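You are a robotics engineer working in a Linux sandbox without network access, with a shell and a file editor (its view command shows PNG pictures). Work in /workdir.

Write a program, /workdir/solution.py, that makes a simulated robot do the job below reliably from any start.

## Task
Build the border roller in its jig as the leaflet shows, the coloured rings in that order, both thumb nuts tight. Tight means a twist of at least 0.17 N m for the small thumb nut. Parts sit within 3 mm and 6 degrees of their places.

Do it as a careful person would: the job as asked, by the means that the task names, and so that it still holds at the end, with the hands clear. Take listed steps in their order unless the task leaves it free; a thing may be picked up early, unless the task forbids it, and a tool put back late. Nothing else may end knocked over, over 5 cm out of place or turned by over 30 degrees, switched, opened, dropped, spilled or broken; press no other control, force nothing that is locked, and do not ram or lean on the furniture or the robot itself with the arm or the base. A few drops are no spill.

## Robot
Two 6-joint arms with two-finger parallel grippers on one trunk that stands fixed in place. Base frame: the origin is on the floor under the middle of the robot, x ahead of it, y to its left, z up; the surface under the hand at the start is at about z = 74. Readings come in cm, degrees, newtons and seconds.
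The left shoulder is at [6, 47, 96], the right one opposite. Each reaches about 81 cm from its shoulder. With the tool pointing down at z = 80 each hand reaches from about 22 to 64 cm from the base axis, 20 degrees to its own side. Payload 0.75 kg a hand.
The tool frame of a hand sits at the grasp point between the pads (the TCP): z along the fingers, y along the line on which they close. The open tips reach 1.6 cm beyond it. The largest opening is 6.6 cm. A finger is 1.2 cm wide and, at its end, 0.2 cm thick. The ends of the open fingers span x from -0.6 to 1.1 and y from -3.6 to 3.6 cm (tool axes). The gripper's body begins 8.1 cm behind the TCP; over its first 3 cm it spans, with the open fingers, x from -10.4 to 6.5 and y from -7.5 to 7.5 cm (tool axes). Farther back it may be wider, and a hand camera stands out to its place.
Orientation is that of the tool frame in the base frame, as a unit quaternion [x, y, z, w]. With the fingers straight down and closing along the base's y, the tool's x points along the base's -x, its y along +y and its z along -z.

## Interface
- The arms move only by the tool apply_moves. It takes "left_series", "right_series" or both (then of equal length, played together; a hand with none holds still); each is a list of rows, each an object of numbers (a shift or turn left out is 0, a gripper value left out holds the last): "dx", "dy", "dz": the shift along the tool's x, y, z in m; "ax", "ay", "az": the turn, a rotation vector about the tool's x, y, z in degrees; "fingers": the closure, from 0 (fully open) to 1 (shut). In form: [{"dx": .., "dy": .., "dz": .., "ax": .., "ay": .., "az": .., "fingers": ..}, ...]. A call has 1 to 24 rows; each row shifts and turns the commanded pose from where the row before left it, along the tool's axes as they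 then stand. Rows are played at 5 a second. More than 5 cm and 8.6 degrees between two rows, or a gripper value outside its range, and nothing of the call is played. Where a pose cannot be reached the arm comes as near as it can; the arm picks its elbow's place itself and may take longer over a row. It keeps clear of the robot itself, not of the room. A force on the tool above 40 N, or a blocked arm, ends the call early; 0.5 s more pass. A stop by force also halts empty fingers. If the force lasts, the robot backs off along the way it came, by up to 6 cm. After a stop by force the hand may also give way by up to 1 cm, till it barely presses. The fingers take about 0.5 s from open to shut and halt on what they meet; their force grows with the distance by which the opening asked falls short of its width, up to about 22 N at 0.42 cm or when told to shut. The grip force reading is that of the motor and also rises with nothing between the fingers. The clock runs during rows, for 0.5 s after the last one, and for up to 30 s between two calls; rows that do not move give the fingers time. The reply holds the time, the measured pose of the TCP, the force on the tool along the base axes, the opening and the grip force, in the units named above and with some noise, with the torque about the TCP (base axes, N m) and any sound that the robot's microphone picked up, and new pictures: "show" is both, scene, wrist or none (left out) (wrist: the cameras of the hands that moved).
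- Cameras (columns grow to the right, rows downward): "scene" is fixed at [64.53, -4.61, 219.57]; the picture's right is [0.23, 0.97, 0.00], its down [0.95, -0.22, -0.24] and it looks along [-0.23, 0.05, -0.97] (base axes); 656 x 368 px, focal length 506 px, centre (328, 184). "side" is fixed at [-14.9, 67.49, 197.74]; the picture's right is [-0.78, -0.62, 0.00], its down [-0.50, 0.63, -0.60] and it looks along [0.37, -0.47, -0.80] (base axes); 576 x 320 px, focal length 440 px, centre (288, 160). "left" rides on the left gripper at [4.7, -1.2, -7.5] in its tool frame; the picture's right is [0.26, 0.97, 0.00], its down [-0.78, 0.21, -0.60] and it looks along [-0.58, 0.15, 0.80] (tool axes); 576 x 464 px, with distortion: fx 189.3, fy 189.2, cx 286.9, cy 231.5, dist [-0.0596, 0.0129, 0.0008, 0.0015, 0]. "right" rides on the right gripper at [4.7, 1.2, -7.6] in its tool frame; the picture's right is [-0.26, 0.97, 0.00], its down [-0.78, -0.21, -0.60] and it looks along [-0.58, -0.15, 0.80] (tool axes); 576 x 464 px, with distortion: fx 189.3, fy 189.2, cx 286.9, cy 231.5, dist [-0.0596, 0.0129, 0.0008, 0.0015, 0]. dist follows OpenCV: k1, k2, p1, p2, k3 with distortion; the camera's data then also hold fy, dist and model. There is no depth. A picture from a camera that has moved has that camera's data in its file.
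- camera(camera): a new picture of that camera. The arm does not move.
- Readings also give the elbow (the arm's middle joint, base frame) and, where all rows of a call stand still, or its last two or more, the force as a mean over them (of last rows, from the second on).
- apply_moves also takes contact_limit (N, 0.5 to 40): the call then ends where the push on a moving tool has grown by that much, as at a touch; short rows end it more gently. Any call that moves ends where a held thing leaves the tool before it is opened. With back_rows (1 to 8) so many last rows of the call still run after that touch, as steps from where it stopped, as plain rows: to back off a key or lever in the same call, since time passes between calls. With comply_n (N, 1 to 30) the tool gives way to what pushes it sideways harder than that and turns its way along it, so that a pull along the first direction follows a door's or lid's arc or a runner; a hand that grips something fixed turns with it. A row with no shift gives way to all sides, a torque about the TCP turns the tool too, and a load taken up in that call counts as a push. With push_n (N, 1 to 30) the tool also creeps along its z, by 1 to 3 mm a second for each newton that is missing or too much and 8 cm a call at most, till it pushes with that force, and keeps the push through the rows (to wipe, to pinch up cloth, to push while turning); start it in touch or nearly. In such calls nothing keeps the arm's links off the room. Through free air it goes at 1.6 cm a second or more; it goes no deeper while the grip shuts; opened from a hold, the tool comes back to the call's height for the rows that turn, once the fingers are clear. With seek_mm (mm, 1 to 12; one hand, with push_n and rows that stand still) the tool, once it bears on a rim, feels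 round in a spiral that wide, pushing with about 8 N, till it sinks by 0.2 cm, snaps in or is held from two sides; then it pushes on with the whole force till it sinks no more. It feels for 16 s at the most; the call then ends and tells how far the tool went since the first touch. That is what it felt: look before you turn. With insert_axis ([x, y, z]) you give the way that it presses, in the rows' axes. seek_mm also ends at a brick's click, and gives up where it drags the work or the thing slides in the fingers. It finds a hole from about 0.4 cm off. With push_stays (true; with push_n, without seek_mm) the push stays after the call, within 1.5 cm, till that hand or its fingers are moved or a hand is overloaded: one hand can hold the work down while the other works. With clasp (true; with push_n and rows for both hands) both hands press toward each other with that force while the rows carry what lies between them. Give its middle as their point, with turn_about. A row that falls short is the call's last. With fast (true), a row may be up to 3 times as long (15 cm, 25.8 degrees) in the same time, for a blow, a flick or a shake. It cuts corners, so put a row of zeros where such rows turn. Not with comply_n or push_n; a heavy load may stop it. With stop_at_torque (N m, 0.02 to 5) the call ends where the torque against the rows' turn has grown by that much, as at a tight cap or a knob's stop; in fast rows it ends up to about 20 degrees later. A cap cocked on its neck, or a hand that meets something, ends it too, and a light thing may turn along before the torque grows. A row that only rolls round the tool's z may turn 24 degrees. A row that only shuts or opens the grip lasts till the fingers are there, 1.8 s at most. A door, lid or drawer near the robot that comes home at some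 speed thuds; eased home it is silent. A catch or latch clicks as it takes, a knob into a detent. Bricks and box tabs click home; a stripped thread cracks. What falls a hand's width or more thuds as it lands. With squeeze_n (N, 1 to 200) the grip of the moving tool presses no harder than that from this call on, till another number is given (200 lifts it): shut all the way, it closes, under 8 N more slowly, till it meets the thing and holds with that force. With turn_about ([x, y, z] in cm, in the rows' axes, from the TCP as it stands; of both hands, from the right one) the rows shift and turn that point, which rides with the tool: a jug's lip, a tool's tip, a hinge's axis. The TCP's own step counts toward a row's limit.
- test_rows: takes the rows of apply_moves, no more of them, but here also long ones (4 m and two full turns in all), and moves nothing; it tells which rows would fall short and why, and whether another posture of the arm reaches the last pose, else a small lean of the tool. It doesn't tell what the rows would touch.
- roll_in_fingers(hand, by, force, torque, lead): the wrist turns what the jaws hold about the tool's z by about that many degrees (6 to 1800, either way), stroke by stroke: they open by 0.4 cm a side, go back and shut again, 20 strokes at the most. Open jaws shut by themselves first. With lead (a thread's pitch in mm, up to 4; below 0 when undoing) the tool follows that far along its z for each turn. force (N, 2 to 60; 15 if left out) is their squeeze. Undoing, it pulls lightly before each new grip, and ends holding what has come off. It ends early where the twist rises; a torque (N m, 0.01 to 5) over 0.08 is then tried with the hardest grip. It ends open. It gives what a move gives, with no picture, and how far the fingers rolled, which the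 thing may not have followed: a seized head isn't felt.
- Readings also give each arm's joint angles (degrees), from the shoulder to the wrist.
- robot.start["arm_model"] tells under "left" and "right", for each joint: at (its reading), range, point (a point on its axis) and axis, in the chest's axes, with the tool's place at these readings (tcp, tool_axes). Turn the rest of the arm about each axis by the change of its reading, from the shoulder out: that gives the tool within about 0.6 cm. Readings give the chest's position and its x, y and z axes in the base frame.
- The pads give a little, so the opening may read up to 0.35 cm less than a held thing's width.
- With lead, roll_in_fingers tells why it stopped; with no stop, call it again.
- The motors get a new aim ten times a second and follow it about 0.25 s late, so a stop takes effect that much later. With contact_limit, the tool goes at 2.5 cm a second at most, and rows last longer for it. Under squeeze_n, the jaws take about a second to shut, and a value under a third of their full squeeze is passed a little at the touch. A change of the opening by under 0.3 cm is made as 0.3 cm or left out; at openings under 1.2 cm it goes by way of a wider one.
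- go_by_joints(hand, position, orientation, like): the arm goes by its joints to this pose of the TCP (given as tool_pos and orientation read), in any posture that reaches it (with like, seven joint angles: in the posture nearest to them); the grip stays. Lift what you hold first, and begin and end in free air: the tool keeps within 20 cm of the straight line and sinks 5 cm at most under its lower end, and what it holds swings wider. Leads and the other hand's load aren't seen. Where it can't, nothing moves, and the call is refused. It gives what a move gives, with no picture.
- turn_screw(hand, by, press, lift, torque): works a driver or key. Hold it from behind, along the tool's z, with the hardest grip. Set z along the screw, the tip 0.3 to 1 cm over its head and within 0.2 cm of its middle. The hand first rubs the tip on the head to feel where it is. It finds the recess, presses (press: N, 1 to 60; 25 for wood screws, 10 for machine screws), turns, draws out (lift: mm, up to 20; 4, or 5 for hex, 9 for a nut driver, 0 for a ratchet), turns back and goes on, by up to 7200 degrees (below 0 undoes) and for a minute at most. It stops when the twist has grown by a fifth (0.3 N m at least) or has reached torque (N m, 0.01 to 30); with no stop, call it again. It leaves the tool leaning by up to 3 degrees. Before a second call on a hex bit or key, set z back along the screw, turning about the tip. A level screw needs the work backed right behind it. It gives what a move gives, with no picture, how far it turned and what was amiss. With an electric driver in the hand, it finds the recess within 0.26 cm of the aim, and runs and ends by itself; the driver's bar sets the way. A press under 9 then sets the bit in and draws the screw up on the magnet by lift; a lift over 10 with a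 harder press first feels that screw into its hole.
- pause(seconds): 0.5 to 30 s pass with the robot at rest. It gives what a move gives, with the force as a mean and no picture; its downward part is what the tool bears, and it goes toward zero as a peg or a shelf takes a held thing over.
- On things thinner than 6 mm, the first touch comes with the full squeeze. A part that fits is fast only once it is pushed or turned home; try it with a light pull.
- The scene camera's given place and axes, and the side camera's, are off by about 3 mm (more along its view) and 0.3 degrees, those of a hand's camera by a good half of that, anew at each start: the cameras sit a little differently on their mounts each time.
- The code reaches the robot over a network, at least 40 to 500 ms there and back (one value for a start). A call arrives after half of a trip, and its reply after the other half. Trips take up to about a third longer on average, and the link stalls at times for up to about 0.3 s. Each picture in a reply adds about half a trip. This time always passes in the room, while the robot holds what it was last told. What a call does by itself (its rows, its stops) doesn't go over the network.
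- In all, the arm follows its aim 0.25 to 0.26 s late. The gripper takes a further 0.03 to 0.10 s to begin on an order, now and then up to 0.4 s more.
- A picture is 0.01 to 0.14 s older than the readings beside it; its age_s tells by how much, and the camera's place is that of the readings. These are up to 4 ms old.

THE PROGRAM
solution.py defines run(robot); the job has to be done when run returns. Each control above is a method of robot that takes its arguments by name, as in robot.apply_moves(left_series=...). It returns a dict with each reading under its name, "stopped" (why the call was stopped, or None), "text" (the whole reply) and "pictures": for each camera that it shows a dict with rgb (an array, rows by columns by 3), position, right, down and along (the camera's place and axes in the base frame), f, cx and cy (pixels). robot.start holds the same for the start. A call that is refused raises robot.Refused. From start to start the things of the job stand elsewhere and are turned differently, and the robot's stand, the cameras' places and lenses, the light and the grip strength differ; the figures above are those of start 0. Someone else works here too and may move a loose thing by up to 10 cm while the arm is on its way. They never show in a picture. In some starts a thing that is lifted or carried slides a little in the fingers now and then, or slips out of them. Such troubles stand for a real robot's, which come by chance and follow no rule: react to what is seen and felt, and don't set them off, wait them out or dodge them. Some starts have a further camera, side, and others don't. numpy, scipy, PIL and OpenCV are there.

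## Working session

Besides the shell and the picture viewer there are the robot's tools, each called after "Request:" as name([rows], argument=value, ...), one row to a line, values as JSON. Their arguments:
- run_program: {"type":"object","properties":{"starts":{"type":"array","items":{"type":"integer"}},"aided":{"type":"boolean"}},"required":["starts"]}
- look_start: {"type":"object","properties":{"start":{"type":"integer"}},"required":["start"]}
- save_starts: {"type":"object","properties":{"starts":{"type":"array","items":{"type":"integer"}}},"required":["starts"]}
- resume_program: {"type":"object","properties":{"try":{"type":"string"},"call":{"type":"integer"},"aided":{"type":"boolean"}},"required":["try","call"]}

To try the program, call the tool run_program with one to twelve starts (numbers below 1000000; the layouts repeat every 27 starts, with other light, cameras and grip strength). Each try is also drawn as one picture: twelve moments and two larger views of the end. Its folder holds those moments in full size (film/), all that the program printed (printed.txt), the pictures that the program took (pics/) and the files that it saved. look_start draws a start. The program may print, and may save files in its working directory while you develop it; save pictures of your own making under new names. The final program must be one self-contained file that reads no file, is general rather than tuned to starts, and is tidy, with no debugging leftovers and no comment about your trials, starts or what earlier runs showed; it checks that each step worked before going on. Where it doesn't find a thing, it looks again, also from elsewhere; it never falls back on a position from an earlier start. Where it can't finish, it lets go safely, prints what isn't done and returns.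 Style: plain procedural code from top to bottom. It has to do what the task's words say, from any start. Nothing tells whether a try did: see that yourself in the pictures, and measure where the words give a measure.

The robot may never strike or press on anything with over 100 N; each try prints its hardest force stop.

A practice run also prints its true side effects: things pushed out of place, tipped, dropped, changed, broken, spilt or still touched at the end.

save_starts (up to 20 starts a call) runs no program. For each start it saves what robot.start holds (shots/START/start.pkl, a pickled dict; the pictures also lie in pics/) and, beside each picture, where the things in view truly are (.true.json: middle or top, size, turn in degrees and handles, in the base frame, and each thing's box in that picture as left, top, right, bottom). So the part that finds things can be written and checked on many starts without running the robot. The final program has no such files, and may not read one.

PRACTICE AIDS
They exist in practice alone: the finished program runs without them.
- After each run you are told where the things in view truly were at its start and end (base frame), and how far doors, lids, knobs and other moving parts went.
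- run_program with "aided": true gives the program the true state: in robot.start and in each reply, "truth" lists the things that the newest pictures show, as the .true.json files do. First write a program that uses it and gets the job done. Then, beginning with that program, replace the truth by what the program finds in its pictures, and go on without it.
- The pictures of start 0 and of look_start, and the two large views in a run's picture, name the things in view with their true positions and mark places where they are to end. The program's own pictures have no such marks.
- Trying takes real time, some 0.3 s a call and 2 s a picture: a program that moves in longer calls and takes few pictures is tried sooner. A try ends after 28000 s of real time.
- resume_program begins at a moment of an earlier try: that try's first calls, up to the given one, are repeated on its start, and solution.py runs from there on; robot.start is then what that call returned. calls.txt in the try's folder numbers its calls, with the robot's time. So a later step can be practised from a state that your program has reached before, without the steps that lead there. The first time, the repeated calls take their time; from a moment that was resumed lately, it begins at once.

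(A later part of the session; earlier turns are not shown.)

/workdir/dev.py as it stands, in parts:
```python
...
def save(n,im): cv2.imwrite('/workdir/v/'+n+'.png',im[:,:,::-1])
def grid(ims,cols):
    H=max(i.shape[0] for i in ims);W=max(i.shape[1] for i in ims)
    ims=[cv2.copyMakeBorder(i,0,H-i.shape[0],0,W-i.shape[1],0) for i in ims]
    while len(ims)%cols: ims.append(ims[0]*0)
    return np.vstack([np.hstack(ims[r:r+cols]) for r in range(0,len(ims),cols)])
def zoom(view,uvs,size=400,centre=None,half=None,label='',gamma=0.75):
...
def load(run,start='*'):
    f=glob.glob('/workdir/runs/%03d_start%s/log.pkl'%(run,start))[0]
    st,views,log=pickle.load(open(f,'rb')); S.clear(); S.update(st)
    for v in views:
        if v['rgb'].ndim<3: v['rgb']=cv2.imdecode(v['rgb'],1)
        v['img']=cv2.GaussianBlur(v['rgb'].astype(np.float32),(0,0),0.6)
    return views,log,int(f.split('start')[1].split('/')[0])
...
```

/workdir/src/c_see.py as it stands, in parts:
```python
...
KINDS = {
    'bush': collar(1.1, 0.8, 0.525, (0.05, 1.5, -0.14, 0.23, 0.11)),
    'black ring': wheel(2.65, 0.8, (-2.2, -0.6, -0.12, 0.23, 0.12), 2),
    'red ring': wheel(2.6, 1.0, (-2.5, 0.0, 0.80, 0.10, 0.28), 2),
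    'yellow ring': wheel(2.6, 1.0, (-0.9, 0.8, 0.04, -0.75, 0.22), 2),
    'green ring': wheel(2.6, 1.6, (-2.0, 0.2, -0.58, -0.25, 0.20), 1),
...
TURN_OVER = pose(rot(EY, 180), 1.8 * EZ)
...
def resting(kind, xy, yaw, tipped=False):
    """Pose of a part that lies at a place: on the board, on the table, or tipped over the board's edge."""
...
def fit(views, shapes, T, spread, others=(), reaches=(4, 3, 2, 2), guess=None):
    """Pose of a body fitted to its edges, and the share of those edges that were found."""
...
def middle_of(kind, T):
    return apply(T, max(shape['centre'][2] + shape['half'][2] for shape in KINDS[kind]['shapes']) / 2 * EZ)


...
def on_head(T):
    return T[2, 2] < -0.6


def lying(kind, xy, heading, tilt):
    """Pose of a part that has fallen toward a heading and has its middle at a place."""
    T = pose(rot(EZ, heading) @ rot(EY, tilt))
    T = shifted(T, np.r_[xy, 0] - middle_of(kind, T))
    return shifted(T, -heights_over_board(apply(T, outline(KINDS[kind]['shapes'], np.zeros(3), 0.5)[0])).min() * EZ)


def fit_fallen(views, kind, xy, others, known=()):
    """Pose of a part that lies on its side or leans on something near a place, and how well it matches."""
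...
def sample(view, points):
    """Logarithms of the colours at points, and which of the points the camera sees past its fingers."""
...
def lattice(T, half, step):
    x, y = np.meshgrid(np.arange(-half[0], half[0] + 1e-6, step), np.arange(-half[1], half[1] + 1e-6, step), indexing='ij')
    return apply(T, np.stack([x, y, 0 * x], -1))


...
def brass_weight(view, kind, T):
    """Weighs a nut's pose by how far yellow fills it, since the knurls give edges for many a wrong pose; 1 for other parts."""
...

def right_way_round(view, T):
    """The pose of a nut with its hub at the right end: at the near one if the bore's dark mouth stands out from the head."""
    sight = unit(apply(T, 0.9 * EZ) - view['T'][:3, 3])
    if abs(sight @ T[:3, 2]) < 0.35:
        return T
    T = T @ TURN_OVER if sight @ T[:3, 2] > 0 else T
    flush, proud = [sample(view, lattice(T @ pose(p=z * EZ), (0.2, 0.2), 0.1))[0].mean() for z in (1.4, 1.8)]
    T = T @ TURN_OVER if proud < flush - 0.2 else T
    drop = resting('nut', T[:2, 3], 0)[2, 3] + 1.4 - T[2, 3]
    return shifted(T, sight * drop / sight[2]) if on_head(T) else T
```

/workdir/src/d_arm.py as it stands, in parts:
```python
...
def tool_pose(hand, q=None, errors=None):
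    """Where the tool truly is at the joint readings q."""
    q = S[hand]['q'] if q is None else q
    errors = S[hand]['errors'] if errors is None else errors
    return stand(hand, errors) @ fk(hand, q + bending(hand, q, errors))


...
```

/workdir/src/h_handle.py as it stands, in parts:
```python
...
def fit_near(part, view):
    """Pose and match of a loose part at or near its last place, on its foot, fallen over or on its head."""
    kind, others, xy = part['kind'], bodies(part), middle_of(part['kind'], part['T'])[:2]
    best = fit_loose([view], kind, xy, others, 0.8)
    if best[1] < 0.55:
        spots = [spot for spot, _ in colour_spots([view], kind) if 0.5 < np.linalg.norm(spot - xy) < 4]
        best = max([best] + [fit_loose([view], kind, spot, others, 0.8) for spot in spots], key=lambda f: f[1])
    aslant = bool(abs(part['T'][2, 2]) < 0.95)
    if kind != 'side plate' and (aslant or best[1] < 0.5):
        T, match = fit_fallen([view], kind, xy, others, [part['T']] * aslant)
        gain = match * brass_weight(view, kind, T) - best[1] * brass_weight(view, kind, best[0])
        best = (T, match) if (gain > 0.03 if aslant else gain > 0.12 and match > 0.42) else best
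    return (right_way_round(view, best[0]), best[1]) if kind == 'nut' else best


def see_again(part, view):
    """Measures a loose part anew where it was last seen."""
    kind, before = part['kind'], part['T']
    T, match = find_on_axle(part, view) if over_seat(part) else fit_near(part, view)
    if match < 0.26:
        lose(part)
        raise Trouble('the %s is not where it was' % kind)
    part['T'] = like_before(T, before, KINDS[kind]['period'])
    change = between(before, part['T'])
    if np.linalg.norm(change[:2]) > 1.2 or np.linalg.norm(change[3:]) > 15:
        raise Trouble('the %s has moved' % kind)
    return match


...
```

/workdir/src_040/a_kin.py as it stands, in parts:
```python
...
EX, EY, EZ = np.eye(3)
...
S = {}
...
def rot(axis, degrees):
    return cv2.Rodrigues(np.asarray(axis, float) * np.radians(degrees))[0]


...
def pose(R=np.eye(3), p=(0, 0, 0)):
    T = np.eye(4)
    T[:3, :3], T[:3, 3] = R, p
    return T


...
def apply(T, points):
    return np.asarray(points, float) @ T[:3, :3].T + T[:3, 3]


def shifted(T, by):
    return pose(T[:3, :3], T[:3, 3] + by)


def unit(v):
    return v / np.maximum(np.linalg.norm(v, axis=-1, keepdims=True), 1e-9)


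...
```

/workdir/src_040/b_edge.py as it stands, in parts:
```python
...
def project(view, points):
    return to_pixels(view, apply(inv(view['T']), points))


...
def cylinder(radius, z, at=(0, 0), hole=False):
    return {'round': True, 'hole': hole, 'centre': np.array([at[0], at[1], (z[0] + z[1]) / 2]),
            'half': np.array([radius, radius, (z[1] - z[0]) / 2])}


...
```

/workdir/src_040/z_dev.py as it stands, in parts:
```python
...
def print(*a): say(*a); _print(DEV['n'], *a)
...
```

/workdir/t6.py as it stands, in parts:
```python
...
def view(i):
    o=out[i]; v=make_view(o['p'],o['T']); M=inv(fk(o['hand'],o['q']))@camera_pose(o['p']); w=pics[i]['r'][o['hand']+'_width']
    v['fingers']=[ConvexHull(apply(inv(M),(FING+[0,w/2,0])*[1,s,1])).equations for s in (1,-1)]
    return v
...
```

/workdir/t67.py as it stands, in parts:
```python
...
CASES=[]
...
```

Request:
run_program(starts=[41,28,36,43])

```text
start 41: the program ran to its end; ended at 350 s after 121 calls; force stops 0; side effects: none; picture: runs/042_start41/film.png
truly, at the start (base frame, cm): white bush middle [29.3, 12.4, 75.3], turned -8.0 degrees; square core middle [55.0, 17.0, 79.1], turned 166.0 degrees; black bar ring middle [43.0, 37.6, 75.3], turned -128.0 degrees; red dot ring middle [30.7, -6.9, 75.4], turned 84.0 degrees; yellow diamond ring middle [32.5, 27.9, 75.4], turned -26.0 degrees; green leaf ring middle [43.4, -25.2, 75.7], turned -134.0 degrees; yellow diamond ring middle [54.8, 24.4, 75.4], turned 90.0 degrees; red dot ring middle [41.3, 21.2, 75.4], turned -99.0 degrees; black bar ring middle [31.0, -15.0, 75.3], turned -12.0 degrees; end disc middle [27.7, -33.4, 75.3], turned 69.0 degrees; white bush middle [53.0, -3.2, 75.3], turned -63.0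 degrees; blue side plate middle [50.5, -21.5, 76.0], turned -90.0 degrees; small thumb nut middle [50.3, 5.5, 75.6], turned 121.0 degrees; small thumb nut middle [59.0, -4.5, 74.7], turned -102.0 degrees; blue roller frame middle [44.5, 0.4, 81.4], turned -90.0 degrees; roller work board middle [41.0, 4.0, 76.0], turned -90.0 degrees
truly, at the end (base frame, cm): white bush middle [29.3, 12.4, 75.3], turned -8.0 degrees; square core middle [55.0, 17.0, 79.1], turned 166.0 degrees; black bar ring middle [43.0, 37.6, 75.3], turned -128.0 degrees; red dot ring middle [30.7, -6.9, 75.4], turned 84.0 degrees; yellow diamond ring middle [32.5, 27.9, 75.4], turned -26.0 degrees; green leaf ring middle [43.4, -25.2, 75.7], turned -134.0 degrees; yellow diamond ring middle [54.8, 24.4, 75.4], turned 90.0 degrees; red dot ring middle [41.3, 21.2, 75.4], turned -99.0 degrees; black bar ring middle [31.0, -15.0, 75.3], turned -12.0 degrees; end disc middle [27.7, -33.4, 75.3], turned 69.0 degrees; white bush middle [53.0, -3.2, 75.3], turned -63.0 degrees; blue side plate middle [50.5, -21.5, 76.0], turned -90.0 degrees; small thumb nut middle [39.2, -7.9, 75.6], turned 94.0 degrees; small thumb nut middle [59.0, -4.5, 74.7], turned -102.0 degrees
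74 Setback: the nut has moved
76 Setback: the nut has moved
80 Setback: the nut has moved
121 Not done: fit the bush, fit the core, fit the black ring, fit the red ring, fit the yellow ring, fit the green ring, fit the yellow ring, fit the red ring, fit the black ring, fit the end disc, fit the bush, fit the side plate, fit the nut, fit the nut, tighten a nut, tighten a nut.
real 406 s

start 28: the program ran to its end; ended at 340 s after 121 calls; force stops 0; side effects: none; picture: runs/042_start28/film.png
truly, at the start (base frame, cm): white bush middle [32.6, -9.3, 75.3], turned 51.0 degrees; square core middle [60.7, 11.0, 79.1], turned 47.0 degrees; black bar ring middle [46.0, 32.1, 75.3], turned -117.0 degrees; red dot ring middle [48.5, -25.0, 75.4], turned -32.0 degrees; yellow diamond ring middle [29.7, 20.0, 75.3], turned 112.0 degrees; green leaf ring middle [55.4, -35.4, 75.7], turned -126.0 degrees; yellow diamond ring middle [55.1, 23.1, 75.4], turned 74.0 degrees; red dot ring middle [43.3, 11.0, 75.4], turned -146.0 degrees; black bar ring middle [40.1, -15.5, 75.3], turned 87.0 degrees; end disc middle [39.5, -37.0, 75.3], turned -30.0 degrees; white bush middle [36.9, 0.2, 75.3], turned 25.0 degrees; blue side plate middle [55.5, -26.5, 76.0], turned -90.0 degrees; small thumb nut middle [60.1, -5.0, 75.6], turned -38.0 degrees; small thumb nut middle [63.8, -10.0, 74.7], turned -129.0 degrees; blue roller frame middle [49.5, -4.6, 81.4], turned -90.0 degrees; roller work board middle [46.0, -1.0, 76.0], turned -90.0 degrees
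truly, at the end (base frame, cm): white bush middle [32.6, -9.3, 75.3], turned 51.0 degrees; square core middle [60.7, 11.0, 79.1], turned 47.0 degrees; black bar ring middle [46.0, 32.1, 75.3], turned -117.0 degrees; red dot ring middle [48.5, -25.0, 75.4], turned -32.0 degrees; yellow diamond ring middle [29.7, 20.0, 75.3], turned 112.0 degrees; green leaf ring middle [55.4, -35.4, 75.7], turned -126.0 degrees; yellow diamond ring middle [55.1, 23.1, 75.4], turned 74.0 degrees; red dot ring middle [43.3, 11.0, 75.4], turned -146.0 degrees; black bar ring middle [40.1, -15.5, 75.3], turned 87.0 degrees; end disc middle [39.5, -37.0, 75.3], turned -30.0 degrees; white bush middle [36.9, 0.2, 75.3], turned 25.0 degrees; blue side plate middle [55.5, -26.5, 76.0], turned -90.0 degrees; small thumb nut middle [40.0, -5.1, 75.6], turned -51.0 degrees; small thumb nut middle [63.8, -10.0, 74.7], turned -129.0 degrees
36 Setback: the nut has slipped in the right hand
68 Setback: the nut has moved
72 Setback: the nut has moved
78 Setback: the nut is not where it was
84 Setback: the nut has moved
121 Not done: fit the bush, fit the core, fit the black ring, fit the red ring, fit the yellow ring, fit the green ring, fit the yellow ring, fit the red ring, fit the black ring, fit the end disc, fit the bush, fit the side plate, fit the nut, fit the nut, tighten a nut, tighten a nut.
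real 390 s

start 36: the program ran to its end; ended at 364 s after 131 calls; force stops 0; side effects: none; picture: runs/042_start36/film.png
truly, at the start (base frame, cm): white bush middle [28.0, -7.9, 74.4], turned 70.0 degrees; square core middle [54.3, 15.0, 79.1], turned 94.0 degrees; black bar ring middle [47.6, 36.9, 75.3], turned -132.0 degrees; red dot ring middle [42.9, -3.7, 75.4], turned -60.0 degrees; yellow diamond ring middle [29.7, 22.9, 75.3], turned 107.0 degrees; green leaf ring middle [35.8, -28.8, 75.7], turned 78.0 degrees; yellow diamond ring middle [59.3, 30.9, 75.4], turned 86.0 degrees; red dot ring middle [44.7, 21.8, 75.4], turned 72.0 degrees; black bar ring middle [41.1, -20.3, 75.3], turned -155.0 degrees; end disc middle [48.2, -25.2, 75.3], turned -90.0 degrees; white bush middle [36.5, 6.0, 75.3], turned -90.0 degrees; blue side plate middle [55.5, -21.5, 76.0], turned -90.0 degrees; small thumb nut middle [53.2, -13.1, 75.6], turned -29.0 degrees; small thumb nut middle [58.0, -0.9, 75.6], turned -5.0 degrees; blue roller frame middle [49.5, 0.4, 81.4], turned -90.0 degrees; roller work board middle [46.0, 4.0, 76.0], turned -90.0 degrees
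truly, at the end (base frame, cm): white bush middle [28.0, -7.9, 74.4], turned 70.0 degrees; square core middle [54.3, 15.0, 79.1], turned 94.0 degrees; black bar ring middle [47.6, 36.9, 75.3], turned -132.0 degrees; red dot ring middle [42.9, -3.7, 75.4], turned -60.0 degrees; yellow diamond ring middle [29.7, 22.9, 75.3], turned 107.0 degrees; green leaf ring middle [35.8, -28.8, 75.7], turned 78.0 degrees; yellow diamond ring middle [59.3, 30.9, 75.4], turned 86.0 degrees; red dot ring middle [44.7, 21.8, 75.4], turned 72.0 degrees; black bar ring middle [41.1, -20.3, 75.3], turned -155.0 degrees; end disc middle [48.2, -25.2, 75.3], turned -90.0 degrees; white bush middle [36.5, 6.0, 75.3], turned -90.0 degrees; blue side plate middle [55.5, -21.5, 76.0], turned -90.0 degrees; small thumb nut middle [39.9, -10.1, 75.6], turned -93.0 degrees; small thumb nut middle [58.0, -0.9, 75.6], turned -5.0 degrees
77 Setback: the nut has moved
82 Setback: the nut has moved
86 Setback: the nut has moved
103 Setback: the nut has moved
105 Setback: the nut has moved
109 Setback: the fingers have no room round the nut
131 Not done: fit the bush, fit the core, fit the black ring, fit the red ring, fit the yellow ring, fit the green ring, fit the yellow ring, fit the red ring, fit the black ring, fit the end disc, fit the bush, fit the side plate, fit the nut, fit the nut, tighten a nut, tighten a nut.
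real 405 s

start 43: the program ran to its end; ended at 355 s after 133 calls; force stops 0; side effects: none; picture: runs/042_start43/film.png
truly, at the start (base frame, cm): white bush middle [28.2, 6.6, 74.4], turned -25.0 degrees; square core middle [59.2, 9.3, 79.1], turned -51.0 degrees; black bar ring middle [43.5, 34.3, 75.3], turned -104.0 degrees; red dot ring middle [56.8, -15.5, 75.4], turned -111.0 degrees; yellow diamond ring middle [32.4, 21.6, 75.4], turned -124.0 degrees; green leaf ring middle [37.6, -35.8, 75.7], turned 175.0 degrees; yellow diamond ring middle [57.8, 26.0, 75.4], turned -13.0 degrees; red dot ring middle [44.5, 12.5, 75.4], turned -25.0 degrees; black bar ring middle [33.4, -21.8, 75.3], turned 56.0 degrees; end disc middle [44.7, -33.5, 75.3], turned 99.0 degrees; white bush middle [34.0, -1.7, 75.3], turned 136.0 degrees; blue side plate middle [55.5, -26.5, 76.0], turned -90.0 degrees; small thumb nut middle [61.2, -4.7, 75.6], turned -131.0 degrees; small thumb nut middle [59.1, 2.5, 75.6], turned -141.0 degrees; blue roller frame middle [49.5, -4.6, 81.4], turned -90.0 degrees; roller work board middle [46.0, -1.0, 76.0], turned -90.0 degrees
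truly, at the end (base frame, cm): white bush middle [28.2, 6.6, 74.4], turned -25.0 degrees; square core middle [59.2, 9.3, 79.1], turned -51.0 degrees; black bar ring middle [43.5, 34.3, 75.3], turned -104.0 degrees; red dot ring middle [56.8, -15.5, 75.4], turned -111.0 degrees; yellow diamond ring middle [32.4, 21.6, 75.4], turned -124.0 degrees; green leaf ring middle [37.6, -35.8, 75.7], turned 174.0 degrees; yellow diamond ring middle [57.8, 26.0, 75.4], turned -13.0 degrees; red dot ring middle [44.5, 12.5, 75.4], turned -25.0 degrees; black bar ring middle [33.4, -21.8, 75.3], turned 56.0 degrees; end disc middle [44.7, -33.5, 75.3], turned 99.0 degrees; white bush middle [34.0, -1.7, 75.3], turned 135.0 degrees; blue side plate middle [55.5, -26.5, 76.0], turned -90.0 degrees; small thumb nut middle [37.9, 10.9, 75.6], turned -128.0 degrees; small thumb nut middle [59.1, 2.5, 75.6], turned -141.0 degrees
78 Setback: the nut has moved
94 Setback: the nut has moved
95 Setback: the nut has moved
98 Setback: the nut has moved
110 Setback: a pose is beyond the reach of the right arm
133 Not done: fit the bush, fit the core, fit the black ring, fit the red ring, fit the yellow ring, fit the green ring, fit the yellow ring, fit the red ring, fit the black ring, fit the end disc, fit the bush, fit the side plate, fit the nut, fit the nut, tighten a nut, tighten a nut.
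real 396 s
```

```bash
cd /workdir && for s in 41 28 36 43; do echo == $s; awk '$1>=28' runs/042_start$s/dev.txt | grep -v "fit_loose\|CP\|Not done\|list\|again 0.[6-9][0-9] .[ -]0.[01]" | cut -c1-110 ; done
cat > t69.py <<'E'
from dev import *
run=int(sys.argv[1]); ims=[]
for s in map(int,sys.argv[2:]):
    V,log,_=load(run,s); fin=dict(S); row=[]
    for k,v in enumerate(V):
        if v['n']<45: continue
        S.clear(); S.update(V[k+1]['S'] if k+1<len(V) else fin)
        P=[p for p in S['parts'] if p['kind']=='nut']; S.clear(); S.update(v['S']); P0=[p for p in S['parts'] if p['kind']=='nut']
        arm=S[v['hand']]
        T=tool_pose(v['hand'],v['q'])@arm['grip'] if arm['part'] else min(P0+P,key=lambda p:np.linalg.norm(p['T'][:3,3]-v['T'][:3,3]))['T']
        row.append(zoom(v,[],130,project(v,middle_of('nut',T)),42,label='%d %d'%(s,v['n'])))
    ims+=row[:24]+[row[0]*0]*(24-len(row))
save('a',grid(ims,12))
E
python t69.py 42 41 28 36 43
```

```text
== 41
  32  108      held 0.77 [ 0.01  0.11 -0.06  1.07  0.47 -0.5 ]
  32  108  took 2.28 28.00 [-0.07  0.11 -0.09  1.26  0.43 -0.55]
  34  114      held 0.74 [-0.01  0.    0.01 -0.14  0.    0.07]
  38  121  put down left [33.8  1.8 74.9]
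  48  143      held 0.57 [-0.01  0.01 -0.01  0.02 -0.11 -0.03]
  48  143  took 2.30 27.90 [-0.06  0.01 -0.01 -0.04 -0.43  0.04]
  50  152      held 0.56 [-0.04 -0.07 -0.09  0.51  0.37 -0.56]
  55  159      fit_fallen nut 0.44 [37.43 15.57 76.15] [ 0.56  0.83 -0.01]
  55  159      again 0.44 [-0.04  0.05  0.06 -0.66  0.45  0.81]
  55  159  put down left [37.18 14.89 76.08]
  58  174      fit_fallen nut 0.60 [37.84 15.82 76.05] [-0.58 -0.82 -0.03]
  67  187      held 0.38 [ 0.01 -0.03 -0.13  0.61  0.27  0.68]
  67  187  took 2.23 27.60 [ 0.04 -0.03 -0.14  0.58  0.08  0.25]
  69  198      held 0.37 [-0.01  0.03 -0.01  0.14  0.3   0.16]
  74  206      fit_fallen nut 0.44 [39.79  9.15 75.98] [-0.31  0.95 -0.  ]
  74  206 Setback: the nut has moved
  76  220 Setback: the nut has moved
  76  220 FLIPPED [39.87  9.62 76.3 ] [-0. -0. -1.]
  80  244 Setback: the nut has moved
  83  263      fit_fallen nut 0.43 [39.26  9.23 75.97] [ 0.  1. -0.]
  83  263      again 0.42 [ 0.14 -0.05  0.   -0.02 -0.01  0.  ]
  85  266      again 0.55 [ 0.01 -0.    0.    0.02  0.07 -0.  ]
  92  276      held 0.44 [ 0.01 -0.01 -0.03  0.34 -0.23 -0.37]
  92  276  took 2.23 28.20 [-0.05 -0.01 -0.05 -0.21 -0.58  0.04]
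  94  286      held 0.45 [ 0.06  0.   -0.12 -0.05  0.44  0.05]
  99  294      fit_fallen nut 0.36 [ 42.08 -14.16  76.32] [-0.79  0.61  0.  ]
  99  294      again 0.36 [ 0.11  0.14  0.12  0.42  0.55 -0.17]
  99  294  put down right [ 42.36 -14.63  76.08]
  99  294 NOW [ 42.63 -14.59  76.31] [-0.79  0.61  0.  ]
 102  310      fit_fallen nut 0.64 [ 42.05 -14.13  75.99] [-0.79  0.61 -0.01]
 112  323      held 0.56 [-0.06  0.1   0.   -0.23  1.28 -0.22]
 112  323  took 2.28 28.20 [-0.04  0.1  -0.02  0.02  1.3  -0.16]
 114  333      held 0.62 [ 0.03 -0.01  0.    0.    0.27 -0.  ]
 118  339      again 0.54 [ 0.    0.01 -0.17 -0.12  0.08 -0.  ]
 118  339  put down left [39.8 -8.2 74.9]
 118  339 NOW [39.84 -8.1  74.67] [-0.  0.  1.]
 118  339 STOOD [39.84 -8.1  74.67]
== 28
  33  106      held 0.73 [ 0.   -0.01 -0.01  0.05 -0.02 -0.04]
  33  106  took 2.28 30.90 [-0.2  -0.01 -0.21  0.11 -0.54 -0.28]
  35  113    TEXT ['stopped in row 5 (right hand): the held thing left the tool; the commanded pose is now the
  36  114 Setback: the nut has slipped in the right hand
  44  130      held 0.54 [ 0.02 -0.08 -0.09 -0.15  0.01  0.16]
  44  130  took 2.28 31.50 [ 0.04 -0.08 -0.1   0.06 -0.02 -0.08]
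  46  139      held 0.50 [ 0.    0.03 -0.02  0.11  0.03 -0.13]
  51  146      fit_fallen nut 0.42 [36.77 -5.75 76.12] [-0.69  0.73 -0.01]
  51  146      again 0.42 [ 0.29  0.25 -0.18 -0.42 -0.4  -0.47]
  51  146  put down right [36.96 -6.59 76.08]
  51  146  move nut 0.48 right [36.01 -4.95 76.11]
  53  155      fit_fallen nut 0.50 [36.73 -5.68 76.03] [-0.69  0.72  0.02]
  53  155      again 0.50 [-0.03  0.07 -0.11  0.94  0.9   0.53]
  62  167      held 0.39 [-0.04 -0.01 -0.01  0.06  0.21  0.06]
  62  167  took 2.24 31.00 [ 0.02 -0.01  0.08  0.09  0.05  0.31]
  64  174      held 0.39 [0.01 0.   0.03 0.3  0.45 0.31]
  68  180      fit_fallen nut 0.47 [39.87 -5.96 76.04] [0.69 0.72 0.08]
  68  180 Setback: the nut has moved
  72  198      fit_fallen nut 0.39 [40.2  -5.71 75.79] [-0.97 -0.18  0.18]
  72  198 Setback: the nut has moved
  72  198 FLIPPED [40.36 -5.67 76.3 ] [ 0.  0. -1.]
  78  226      fit_fallen nut 0.36 [40.1  -5.68 75.88] [-0.8   0.6   0.09]
  78  226 Setback: the nut is not where it was
  84  255      fit_fallen nut 0.36 [40.13 -5.7  75.79] [-0.81  0.58  0.09]
  84  255 Setback: the nut has moved
  86  265      fit_fallen nut 0.37 [39.5  -5.46 76.14] [ 0.27 -0.96 -0.01]
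  86  265      again 0.45 [ 0.15  0.18  0.   -0.06 -0.03  0.  ]
  88  269      fit_fallen nut 0.35 [40.37 -5.64 75.78] [-0.97 -0.25 -0.01]
  88  269      again 0.36 [ 0.12 -0.    0.    0.07 -0.06 -0.  ]
  95  278      held 0.42 [-0.    0.09 -0.12 -0.51  0.47  0.57]
  95  278  took 2.24 31.20 [ 0.18  0.09 -0.13 -0.6   0.66  0.53]
  97  286      held 0.40 [-0.04 -0.05 -0.11  0.24  0.87 -0.29]
 102  294      fit_fallen nut 0.35 [36.18  9.95 76.1 ] [-0.86 -0.5   0.  ]
 102  294      again 0.35 [ 0.1  -0.14  0.03 -0.01  0.02  0.94]
 102  294  put down left [36.81 10.54 76.08]
 102  294 NOW [36.78 10.3  76.09] [-0.86 -0.5   0.  ]
 105  307      fit_fallen nut 0.68 [36.44  9.94 76.01] [-0.86 -0.5  -0.02]
 105  307      again 0.68 [ 0.26 -0.01 -0.07  0.54 -0.93 -0.12]
 111  316      held 0.50 [-0.06 -0.1  -0.09  0.7  -0.04  0.79]
 111  316  took 2.24 31.00 [-0.03 -0.1  -0.08  0.66 -0.17  0.88]
 113  324      held 0.56 [ 0.    0.02  0.01  0.06 -0.    0.06]
 118  331      again 0.54 [-0.08 -0.01 -0.07 -0.19  0.26 -0.  ]
 118  331  put down right [40.2 -5.8 74.9]
 118  331 NOW [40.2  -5.86 74.79] [-0. -0.  1.]
 118  331 STOOD [40.2  -5.86 74.79]
== 36
  31  106      held 0.71 [-0.01  0.02 -0.03  0.05  0.14 -0.01]
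  31  106  took 2.26 30.20 [ 0.01  0.02 -0.03  0.14  0.16 -0.58]
  32  110      held 0.71 [-0.02  0.01 -0.03  0.06  0.04 -0.02]
  36  116  put down right [35.41  1.09 74.9 ]
  49  144      held 0.57 [-0.01  0.03 -0.01 -0.12 -0.09  0.13]
  49  144  took 2.26 29.90 [ 0.11  0.03  0.17 -0.56 -0.38  0.5 ]
  51  151      held 0.63 [-0.    0.03  0.    0.    0.12 -0.  ]
  56  158      fit_fallen nut 0.48 [39.08 14.75 76.15] [ 0.55  0.84 -0.01]
  56  158      again 0.48 [-0.28  0.2   0.02 -0.89  0.59  0.64]
  56  158  put down left [38.92 14.14 76.08]
  58  171      fit_fallen nut 0.34 [39.23 14.57 76.12] [0.56 0.83 0.02]
  58  171      again 0.34 [ 0.14 -0.18 -0.05  1.5  -1.   -0.46]
  67  183      held 0.46 [-0.03  0.14 -0.03 -0.29 -0.8   0.32]
  67  183  took 2.27 29.90 [-0.08  0.14  0.08 -0.17 -0.88  0.29]
  69  192      held 0.44 [ 0.1  -0.08  0.12  0.08 -0.3  -0.08]
  73  199      again 0.51 [ 0.01 -0.07 -0.38 -0.05  0.17  0.  ]
  73  199  put down left [35.41  1.09 76.6 ]
  73  199 FLIPPED [35.34  0.99 76.3 ] [-0. -0. -1.]
  77  220 Setback: the nut has moved
  80  235      fit_fallen nut 0.42 [34.8   0.73 76.01] [-0.49  0.87  0.03]
  80  235      again 0.44 [-0.05  0.1   0.    0.01 -0.03  0.  ]
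  82  238      fit_fallen nut 0.37 [34.73  0.7  75.96] [-0.16 -0.99  0.02]
  82  238 Setback: the nut has moved
  86  260      fit_fallen nut 0.42 [35.24  0.9  75.98] [-0.18 -0.98 -0.03]
  86  260 Setback: the nut has moved
  89  276      fit_fallen nut 0.40 [34.98  0.82 75.77] [-0.5   0.87  0.02]
  89  276      again 0.31 [-0.07  0.05  0.   -0.03 -0.01  0.  ]
  91  280      fit_fallen nut 0.38 [34.59  0.62 76.05] [-0.04 -1.   -0.03]
  91  280      again 0.33 [ 0.04  0.12  0.    0.13 -0.2  -0.  ]
  96  287      held 0.44 [ 0.11  0.05 -0.04 -0.12  1.27  0.14]
  96  287  took 2.24 29.90 [ 0.05  0.05 -0.07 -0.16  1.24 -0.25]
  98  294      held 0.45 [-0.    0.01 -0.02  0.03 -0.22 -0.04]
 103  300      fit_fallen nut 0.57 [40.76 13.82 76.03] [ 0.8  -0.59  0.01]
 103  300 Setback: the nut has moved
 103  300  move nut 0.30 left [40.2  14.24 76.02]
 105  311      fit_fallen nut 0.73 [40.33 14.61 76.22] [-0.55 -0.83 -0.04]
 105  311 Setback: the nut has moved
 107  320      fit_fallen nut 0.47 [40.48 14.59 75.96] [-0.53 -0.83 -0.18]
 107  320      again 0.47 [ 0.14 -0.03 -0.16  6.8  -4.5   0.68]
 109  323 Setback: the fingers have no room round the nut
 110  327      fit_fallen nut 0.49 [40.5  14.56 75.91] [-0.55 -0.82 -0.16]
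 110  327      again 0.49 [ 0.03 -0.04 -0.07 -1.12  0.9  -0.73]
 121  341      held 0.49 [-0.06  0.17  0.07  0.16 -3.23 -0.24]
 121  341  took 2.22 29.90 [-0.02  0.17  0.2   0.35 -3.25  0.05]
 123  350      held 0.56 [ 0.06 -0.13 -0.14 -0.26 -5.84  0.34]
 128  356  put down left [39.32 -8.94 74.9 ]
 128  356 NOW [39.21 -9.05 74.85] [ 0. -0.  1.]
 128  356 STOOD [39.21 -9.05 74.85]
== 43
  30  103      held 0.72 [ 0.01 -0.01 -0.   -0.08  0.08  0.07]
  30  103  took 2.26 33.00 [ 0.02 -0.01  0.02 -0.21  0.41  0.12]
  32  110      held 0.68 [ 0.01  0.02 -0.02 -0.04  0.06  0.04]
  37  117  put down right [40.54  6.55 74.9 ]
  47  133      held 0.61 [ 0.01 -0.01 -0.    0.06 -0.22 -0.06]
  47  133  took 2.26 32.30 [ 0.2  -0.01  0.12  0.06 -0.28  0.23]
  49  142      held 0.62 [ 0.01 -0.02  0.    0.01  0.29 -0.01]
  54  148      fit_fallen nut 0.42 [38.59 -9.21 76.25] [ 0.31 -0.95 -0.03]
  54  148      again 0.42 [ 0.01  0.03  0.12  1.66  0.57 -0.5 ]
  54  148  put down right [38.33 -8.42 76.08]
  56  160      fit_fallen nut 0.53 [38.67 -9.35 76.36] [ 0.32 -0.95  0.04]
  56  160      again 0.53 [ 0.07 -0.14  0.06 -3.64 -1.19  0.62]
  65  172      held 0.32 [-0.08  0.05  0.08 -0.11 -1.81  0.16]
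  65  172  took 2.26 32.80 [-0.06  0.05  0.26 -0.18 -1.45  0.16]
  67  179      held 0.40 [-0.   -0.    0.03  0.03 -0.1  -0.04]
  72  186      again 0.55 [-0.04  0.15 -0.18  0.58 -0.24  0.  ]
  72  186  put down right [34.49 12.5  76.6 ]
  72  186 FLIPPED [34.37 12.58 76.3 ] [ 0.  0. -1.]
  78  212 Setback: the nut has moved
  79  221      again 0.52 [-0.05  0.16  0.    0.03 -0.01  0.  ]
  87  231      held 0.48 [-0.15  0.02 -0.01 -0.29 -0.56  0.33]
  87  231  took 2.22 32.90 [-0.09  0.02  0.05 -0.28 -0.45  0.34]
  89  242      held 0.42 [ 0.08 -0.06 -0.05  0.35  0.94 -0.39]
  94  249      fit_fallen nut 0.39 [39.   -9.21 76.04] [-0.32 -0.95 -0.06]
  94  249 Setback: the nut has moved
  94  249  move nut 0.37 right [39.23 -8.55 76.08]
  95  254      fit_fallen nut 0.49 [39.24 -9.42 76.09] [-0.94 -0.33 -0.01]
  95  254 Setback: the nut has moved
  95  254  move nut 0.37 right [39.9  -9.19 76.09]
  98  272      fit_fallen nut 0.55 [38.98 -9.4  76.24] [-0.31  0.95  0.02]
  98  272 Setback: the nut has moved
  99  279      fit_fallen nut 0.64 [38.91 -9.47 76.29] [-0.32  0.95 -0.03]
 108  291      held 0.63 [-0.17  0.05  0.52  0.11  5.07 -0.18]
 108  291  took 2.26 32.80 [-0.2   0.05  0.36  0.37  4.81  0.03]
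 110  301      held 0.63 [ 0.    0.    0.   -0.24  0.01  0.46]
 110  301 Setback: a pose is beyond the reach of the right arm
 112  313      held 0.46 [ 0.    0.04 -0.1  -0.34 -0.68  0.63]
 116  319      fit_fallen nut 0.73 [40.32 -3.36 76.25] [-0.88  0.47  0.  ]
 116  319      again 0.73 [-0.26  0.11  0.11 -0.08 -0.17  0.99]
 116  319  put down right [41.24 -3.78 76.08]
 117  322      fit_fallen nut 0.51 [40.34 -3.37 76.2 ] [-0.88  0.47 -0.02]
 117  322      again 0.51 [ 0.02 -0.01 -0.03 -0.6  -1.13 -0.14]
 123  331      held 0.60 [ 0.    0.    0.   -0.11 -0.17  0.11]
 123  331  took 2.26 32.80 [-0.06  0.   -0.02 -0.07 -0.   -0.11]
 125  340      held 0.58 [ 0.02 -0.   -0.   -0.06 -0.41  0.06]
 130  347  put down right [38.51 10.54 74.9 ]
 130  347 NOW [38.52 10.45 74.88] [0. 0. 1.]
 130  347 STOOD [38.52 10.45 74.88]
```

View /workdir/v/a.png

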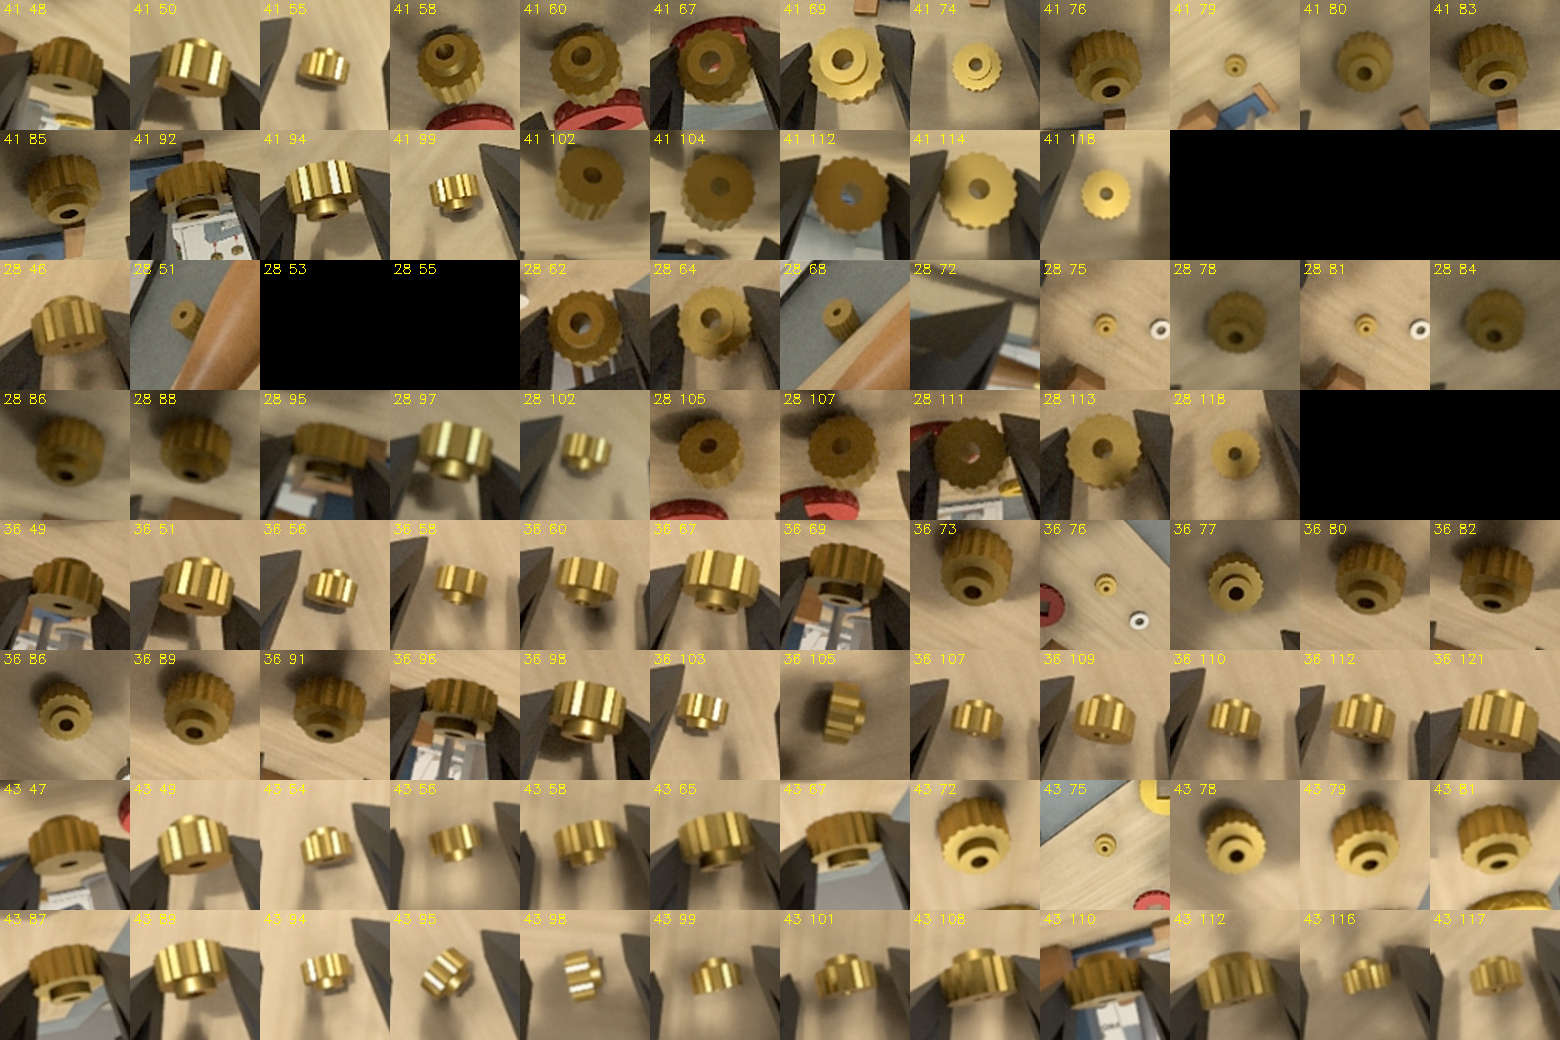

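```bash
cd /workdir && python - <<'E'
from ed import sub, cut
s=open('src/c_see.py').read()
s=s[:s.index("def right_way_round")]+'''def right_way_round(view, kind, T, match, others):
    """A fitted pose and its match; a nut's hub is put at the near end if the bore's dark mouth stands out from the head."""
    sight = unit(apply(T, 0.9 * EZ) - view['T'][:3, 3])
    if kind != 'nut' or abs(sight @ T[:3, 2]) < 0.35:
        return T, match
    T = T @ TURN_OVER if sight @ T[:3, 2] > 0 else T
    flush, proud = [sample(view, lattice(T @ pose(p=z * EZ), (0.2, 0.2), 0.1))[0].mean() for z in (1.4, 1.8)]
    if proud > flush - 0.2:
        return T, match
    T = T @ TURN_OVER
    drop = (resting(kind, T[:2, 3], 0)[2, 3] + 1.4 - T[2, 3]) * on_head(T)
    T, again = fit([view], KINDS[kind]['shapes'], shifted(T, sight * drop / sight[2]), (0.3, 0.3, 0.1, 0.3, 0.3, 0.3), others)
    return T, max(match, again)
'''
open('src/c_see.py','w').write(s)
s=open('src/h_handle.py').read()
a,b=s.index("    aslant = bool(abs"),s.index("def see_again")
s=s[:a]+'''    best, aslant = right_way_round(view, kind, *best, others), bool(abs(part['T'][2, 2]) < 0.95)
    if kind != 'side plate' and (aslant or best[1] < 0.5):
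        T, match = right_way_round(view, kind, *fit_fallen([view], kind, xy, others, [part['T']] * aslant), others)
        gain = match * brass_weight(view, kind, T) - best[1] * brass_weight(view, kind, best[0])
        best = (T, match) if (gain > 0.03 if aslant else gain > 0.12 and match > 0.42) else best
    return best


'''+s[b:]
open('src/h_handle.py','w').write(s)
E
cat > t70.py <<'E'
from dev import *
import t67
from t67 import CASES
def side(mid,ax): return lambda: lying('nut',mid[:2],np.degrees(np.arctan2(ax[1],ax[0])),90)
def head(xy): return lambda: pose(rot(EY,180),(xy[0],xy[1],76.3))
def up(xy): return lambda: pose(p=(xy[0],xy[1],74.9))
L={41:[(side([37.43,15.57],[.56,.83]),(55,58)),(head([39.87,9.62]),(74,76,80,83,85)),(side([42.08,-14.16],[-.79,.61]),(99,102)),(up([39.84,-8.1]),(118,))],
   28:[(side([36.77,-5.75],[-.69,.73]),(51,53)),(head([40.3,-5.67]),(68,72,78,84,86,88)),(side([36.2,9.95],[-.86,-.5]),(102,105)),(up([40.2,-5.86]),(118,))],
   36:[(side([39.08,14.75],[.55,.84]),(56,58)),(head([35.34,.99]),(73,77,80,82,86,89,91)),(side([40.33,14.61],[-.55,-.83]),(103,105,107,110)),(up([39.2,-9.05]),(128,))],
   43:[(side([38.59,-9.21],[.31,-.95]),(54,56)),(head([34.37,12.58]),(72,78,79,81)),(side([38.95,-9.4],[-.31,.95]),(94,95,98,99)),(side([40.32,-3.36],[-.88,.47]),(116,117)),(up([38.5,10.45]),(130,))]}
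for s,items in L.items():
    V,log,_=load(42,s)
    for f,ns in items:
        for n in ns:
            v=[v for v in V if v['n']==n][0]; S.clear(); S.update(v['S']); K=f()
            p=min([p for p in S['parts'] if p['kind']=='nut'],key=lambda p:np.linalg.norm(p['T'][:3,3]-K[:3,3]))
            CASES.append((s+100,n,v,p,K))
def test(verbose):
    bad=[0,0]; ms=[]
    for s,n,v,p,K in CASES:
        S.clear(); S.update(v['S']); out=[]
        for i,T0 in enumerate((shifted(K,[0.2,-0.2,0]), resting('nut',middle_of('nut',K)[:2]+[0.3,0.2],0))):
            p['T']=T0; T,m=fit_near(p,v); ok=T[:3,2]@K[:3,2]>0.96 and m>0.26; bad[i]+=not ok
            out.append('%s %.2f ax %5.2f off %.2f'%('  ' if ok else 'XX',m,T[:3,2]@K[:3,2],np.linalg.norm(middle_of('nut',T)-middle_of('nut',K))))
        if on_head(K): ms.append(m)
        if verbose and (on_head(K) or 'XX' in out[0]): print(s,n,'%2.0f'%K[2,2],'%5.2f'%(-unit(middle_of('nut',K)-v['T'][:3,3])@K[:3,2]),' | '.join(out))
    print('bad',bad,len(CASES),'head match',np.mean(ms),np.min(ms))
if __name__=='__main__':
    KINDS['nut']['shapes'][1]=cylinder(float(sys.argv[1]),(0,0.4))
    test(len(sys.argv)>2)
E
python t70.py 0.6 v > v/o1.txt & python t70.py 0.66 v > v/o2.txt; wait; cat v/o1.txt; grep "XX.*|\|bad" v/o2.txt
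```

```text
141 74 -1 -0.97 XX 0.42 ax -1.00 off 0.33 | XX 0.42 ax -1.00 off 0.33
141 76 -1 -0.61 XX 0.43 ax -1.00 off 0.37 | XX 0.43 ax -1.00 off 0.40
141 80 -1 -0.88    0.47 ax  1.00 off 0.12 |    0.48 ax  1.00 off 0.12
141 83 -1 -0.60    0.50 ax  1.00 off 0.07 |    0.42 ax  1.00 off 0.06
141 85 -1 -0.49    0.52 ax  1.00 off 0.11 | XX 0.32 ax -1.00 off 1.14
128 68 -1 -0.98 XX 0.37 ax -1.00 off 0.22 | XX 0.38 ax -1.00 off 0.30
128 72 -1 -0.59    0.43 ax  1.00 off 0.07 |    0.38 ax  1.00 off 0.07
128 78 -1 -0.81    0.44 ax  1.00 off 0.24 |    0.46 ax  1.00 off 0.24
128 84 -1 -0.81    0.42 ax  1.00 off 0.21 |    0.43 ax  1.00 off 0.21
128 86 -1 -0.58    0.44 ax  1.00 off 0.06 |    0.37 ax  1.00 off 0.06
128 88 -1 -0.48    0.38 ax  1.00 off 0.08 |    0.38 ax  1.00 off 0.08
136 73 -1 -0.66    0.42 ax  1.00 off 0.05 |    0.52 ax  1.00 off 0.05
136 77 -1 -0.88    0.55 ax  1.00 off 0.12 | XX 0.48 ax -0.05 off 0.69
136 80 -1 -0.60    0.44 ax  1.00 off 0.04 |    0.44 ax  1.00 off 0.04
136 82 -1 -0.47 XX 0.32 ax -1.00 off 0.71 | XX 0.30 ax -1.00 off 0.76
136 86 -1 -0.82    0.48 ax  1.00 off 0.18 | XX 0.42 ax  0.02 off 0.40
136 89 -1 -0.61    0.46 ax  1.00 off 0.03 |    0.54 ax  1.00 off 0.04
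136 91 -1 -0.48    0.41 ax  1.00 off 0.06 |    0.41 ax  1.00 off 0.06
143 72 -1 -0.60    0.55 ax  1.00 off 0.09 |    0.54 ax  1.00 off 0.08
143 78 -1 -0.82    0.49 ax  1.00 off 0.16 |    0.49 ax  1.00 off 0.16
143 79 -1 -0.61    0.53 ax  1.00 off 0.07 |    0.53 ax  1.00 off 0.07
143 81 -1 -0.49    0.59 ax  1.00 off 0.10 |    0.59 ax  1.00 off 0.11
143 95  0 -0.19 XX 0.49 ax -0.02 off 0.29 | XX 0.34 ax  0.00 off 0.68
bad [5, 25] 81 head match 0.4419121850841114 0.2989982348652683
141 74 -1 -0.97 XX 0.42 ax -1.00 off 0.33 | XX 0.42 ax -1.00 off 0.33
141 76 -1 -0.61 XX 0.43 ax -1.00 off 0.37 | XX 0.43 ax -1.00 off 0.40
128 68 -1 -0.98 XX 0.37 ax -1.00 off 0.22 | XX 0.38 ax -1.00 off 0.30
136 82 -1 -0.47 XX 0.32 ax -1.00 off 0.71 | XX 0.30 ax -1.00 off 0.74
143 94  0 -0.17 XX 0.30 ax -0.00 off 0.65 | XX 0.29 ax  0.00 off 0.90
143 95  0 -0.19 XX 0.47 ax -0.03 off 0.29 | XX 0.34 ax  0.00 off 0.68
bad [6, 21] 81 head match 0.4749749095126036 0.27648656285577994
```

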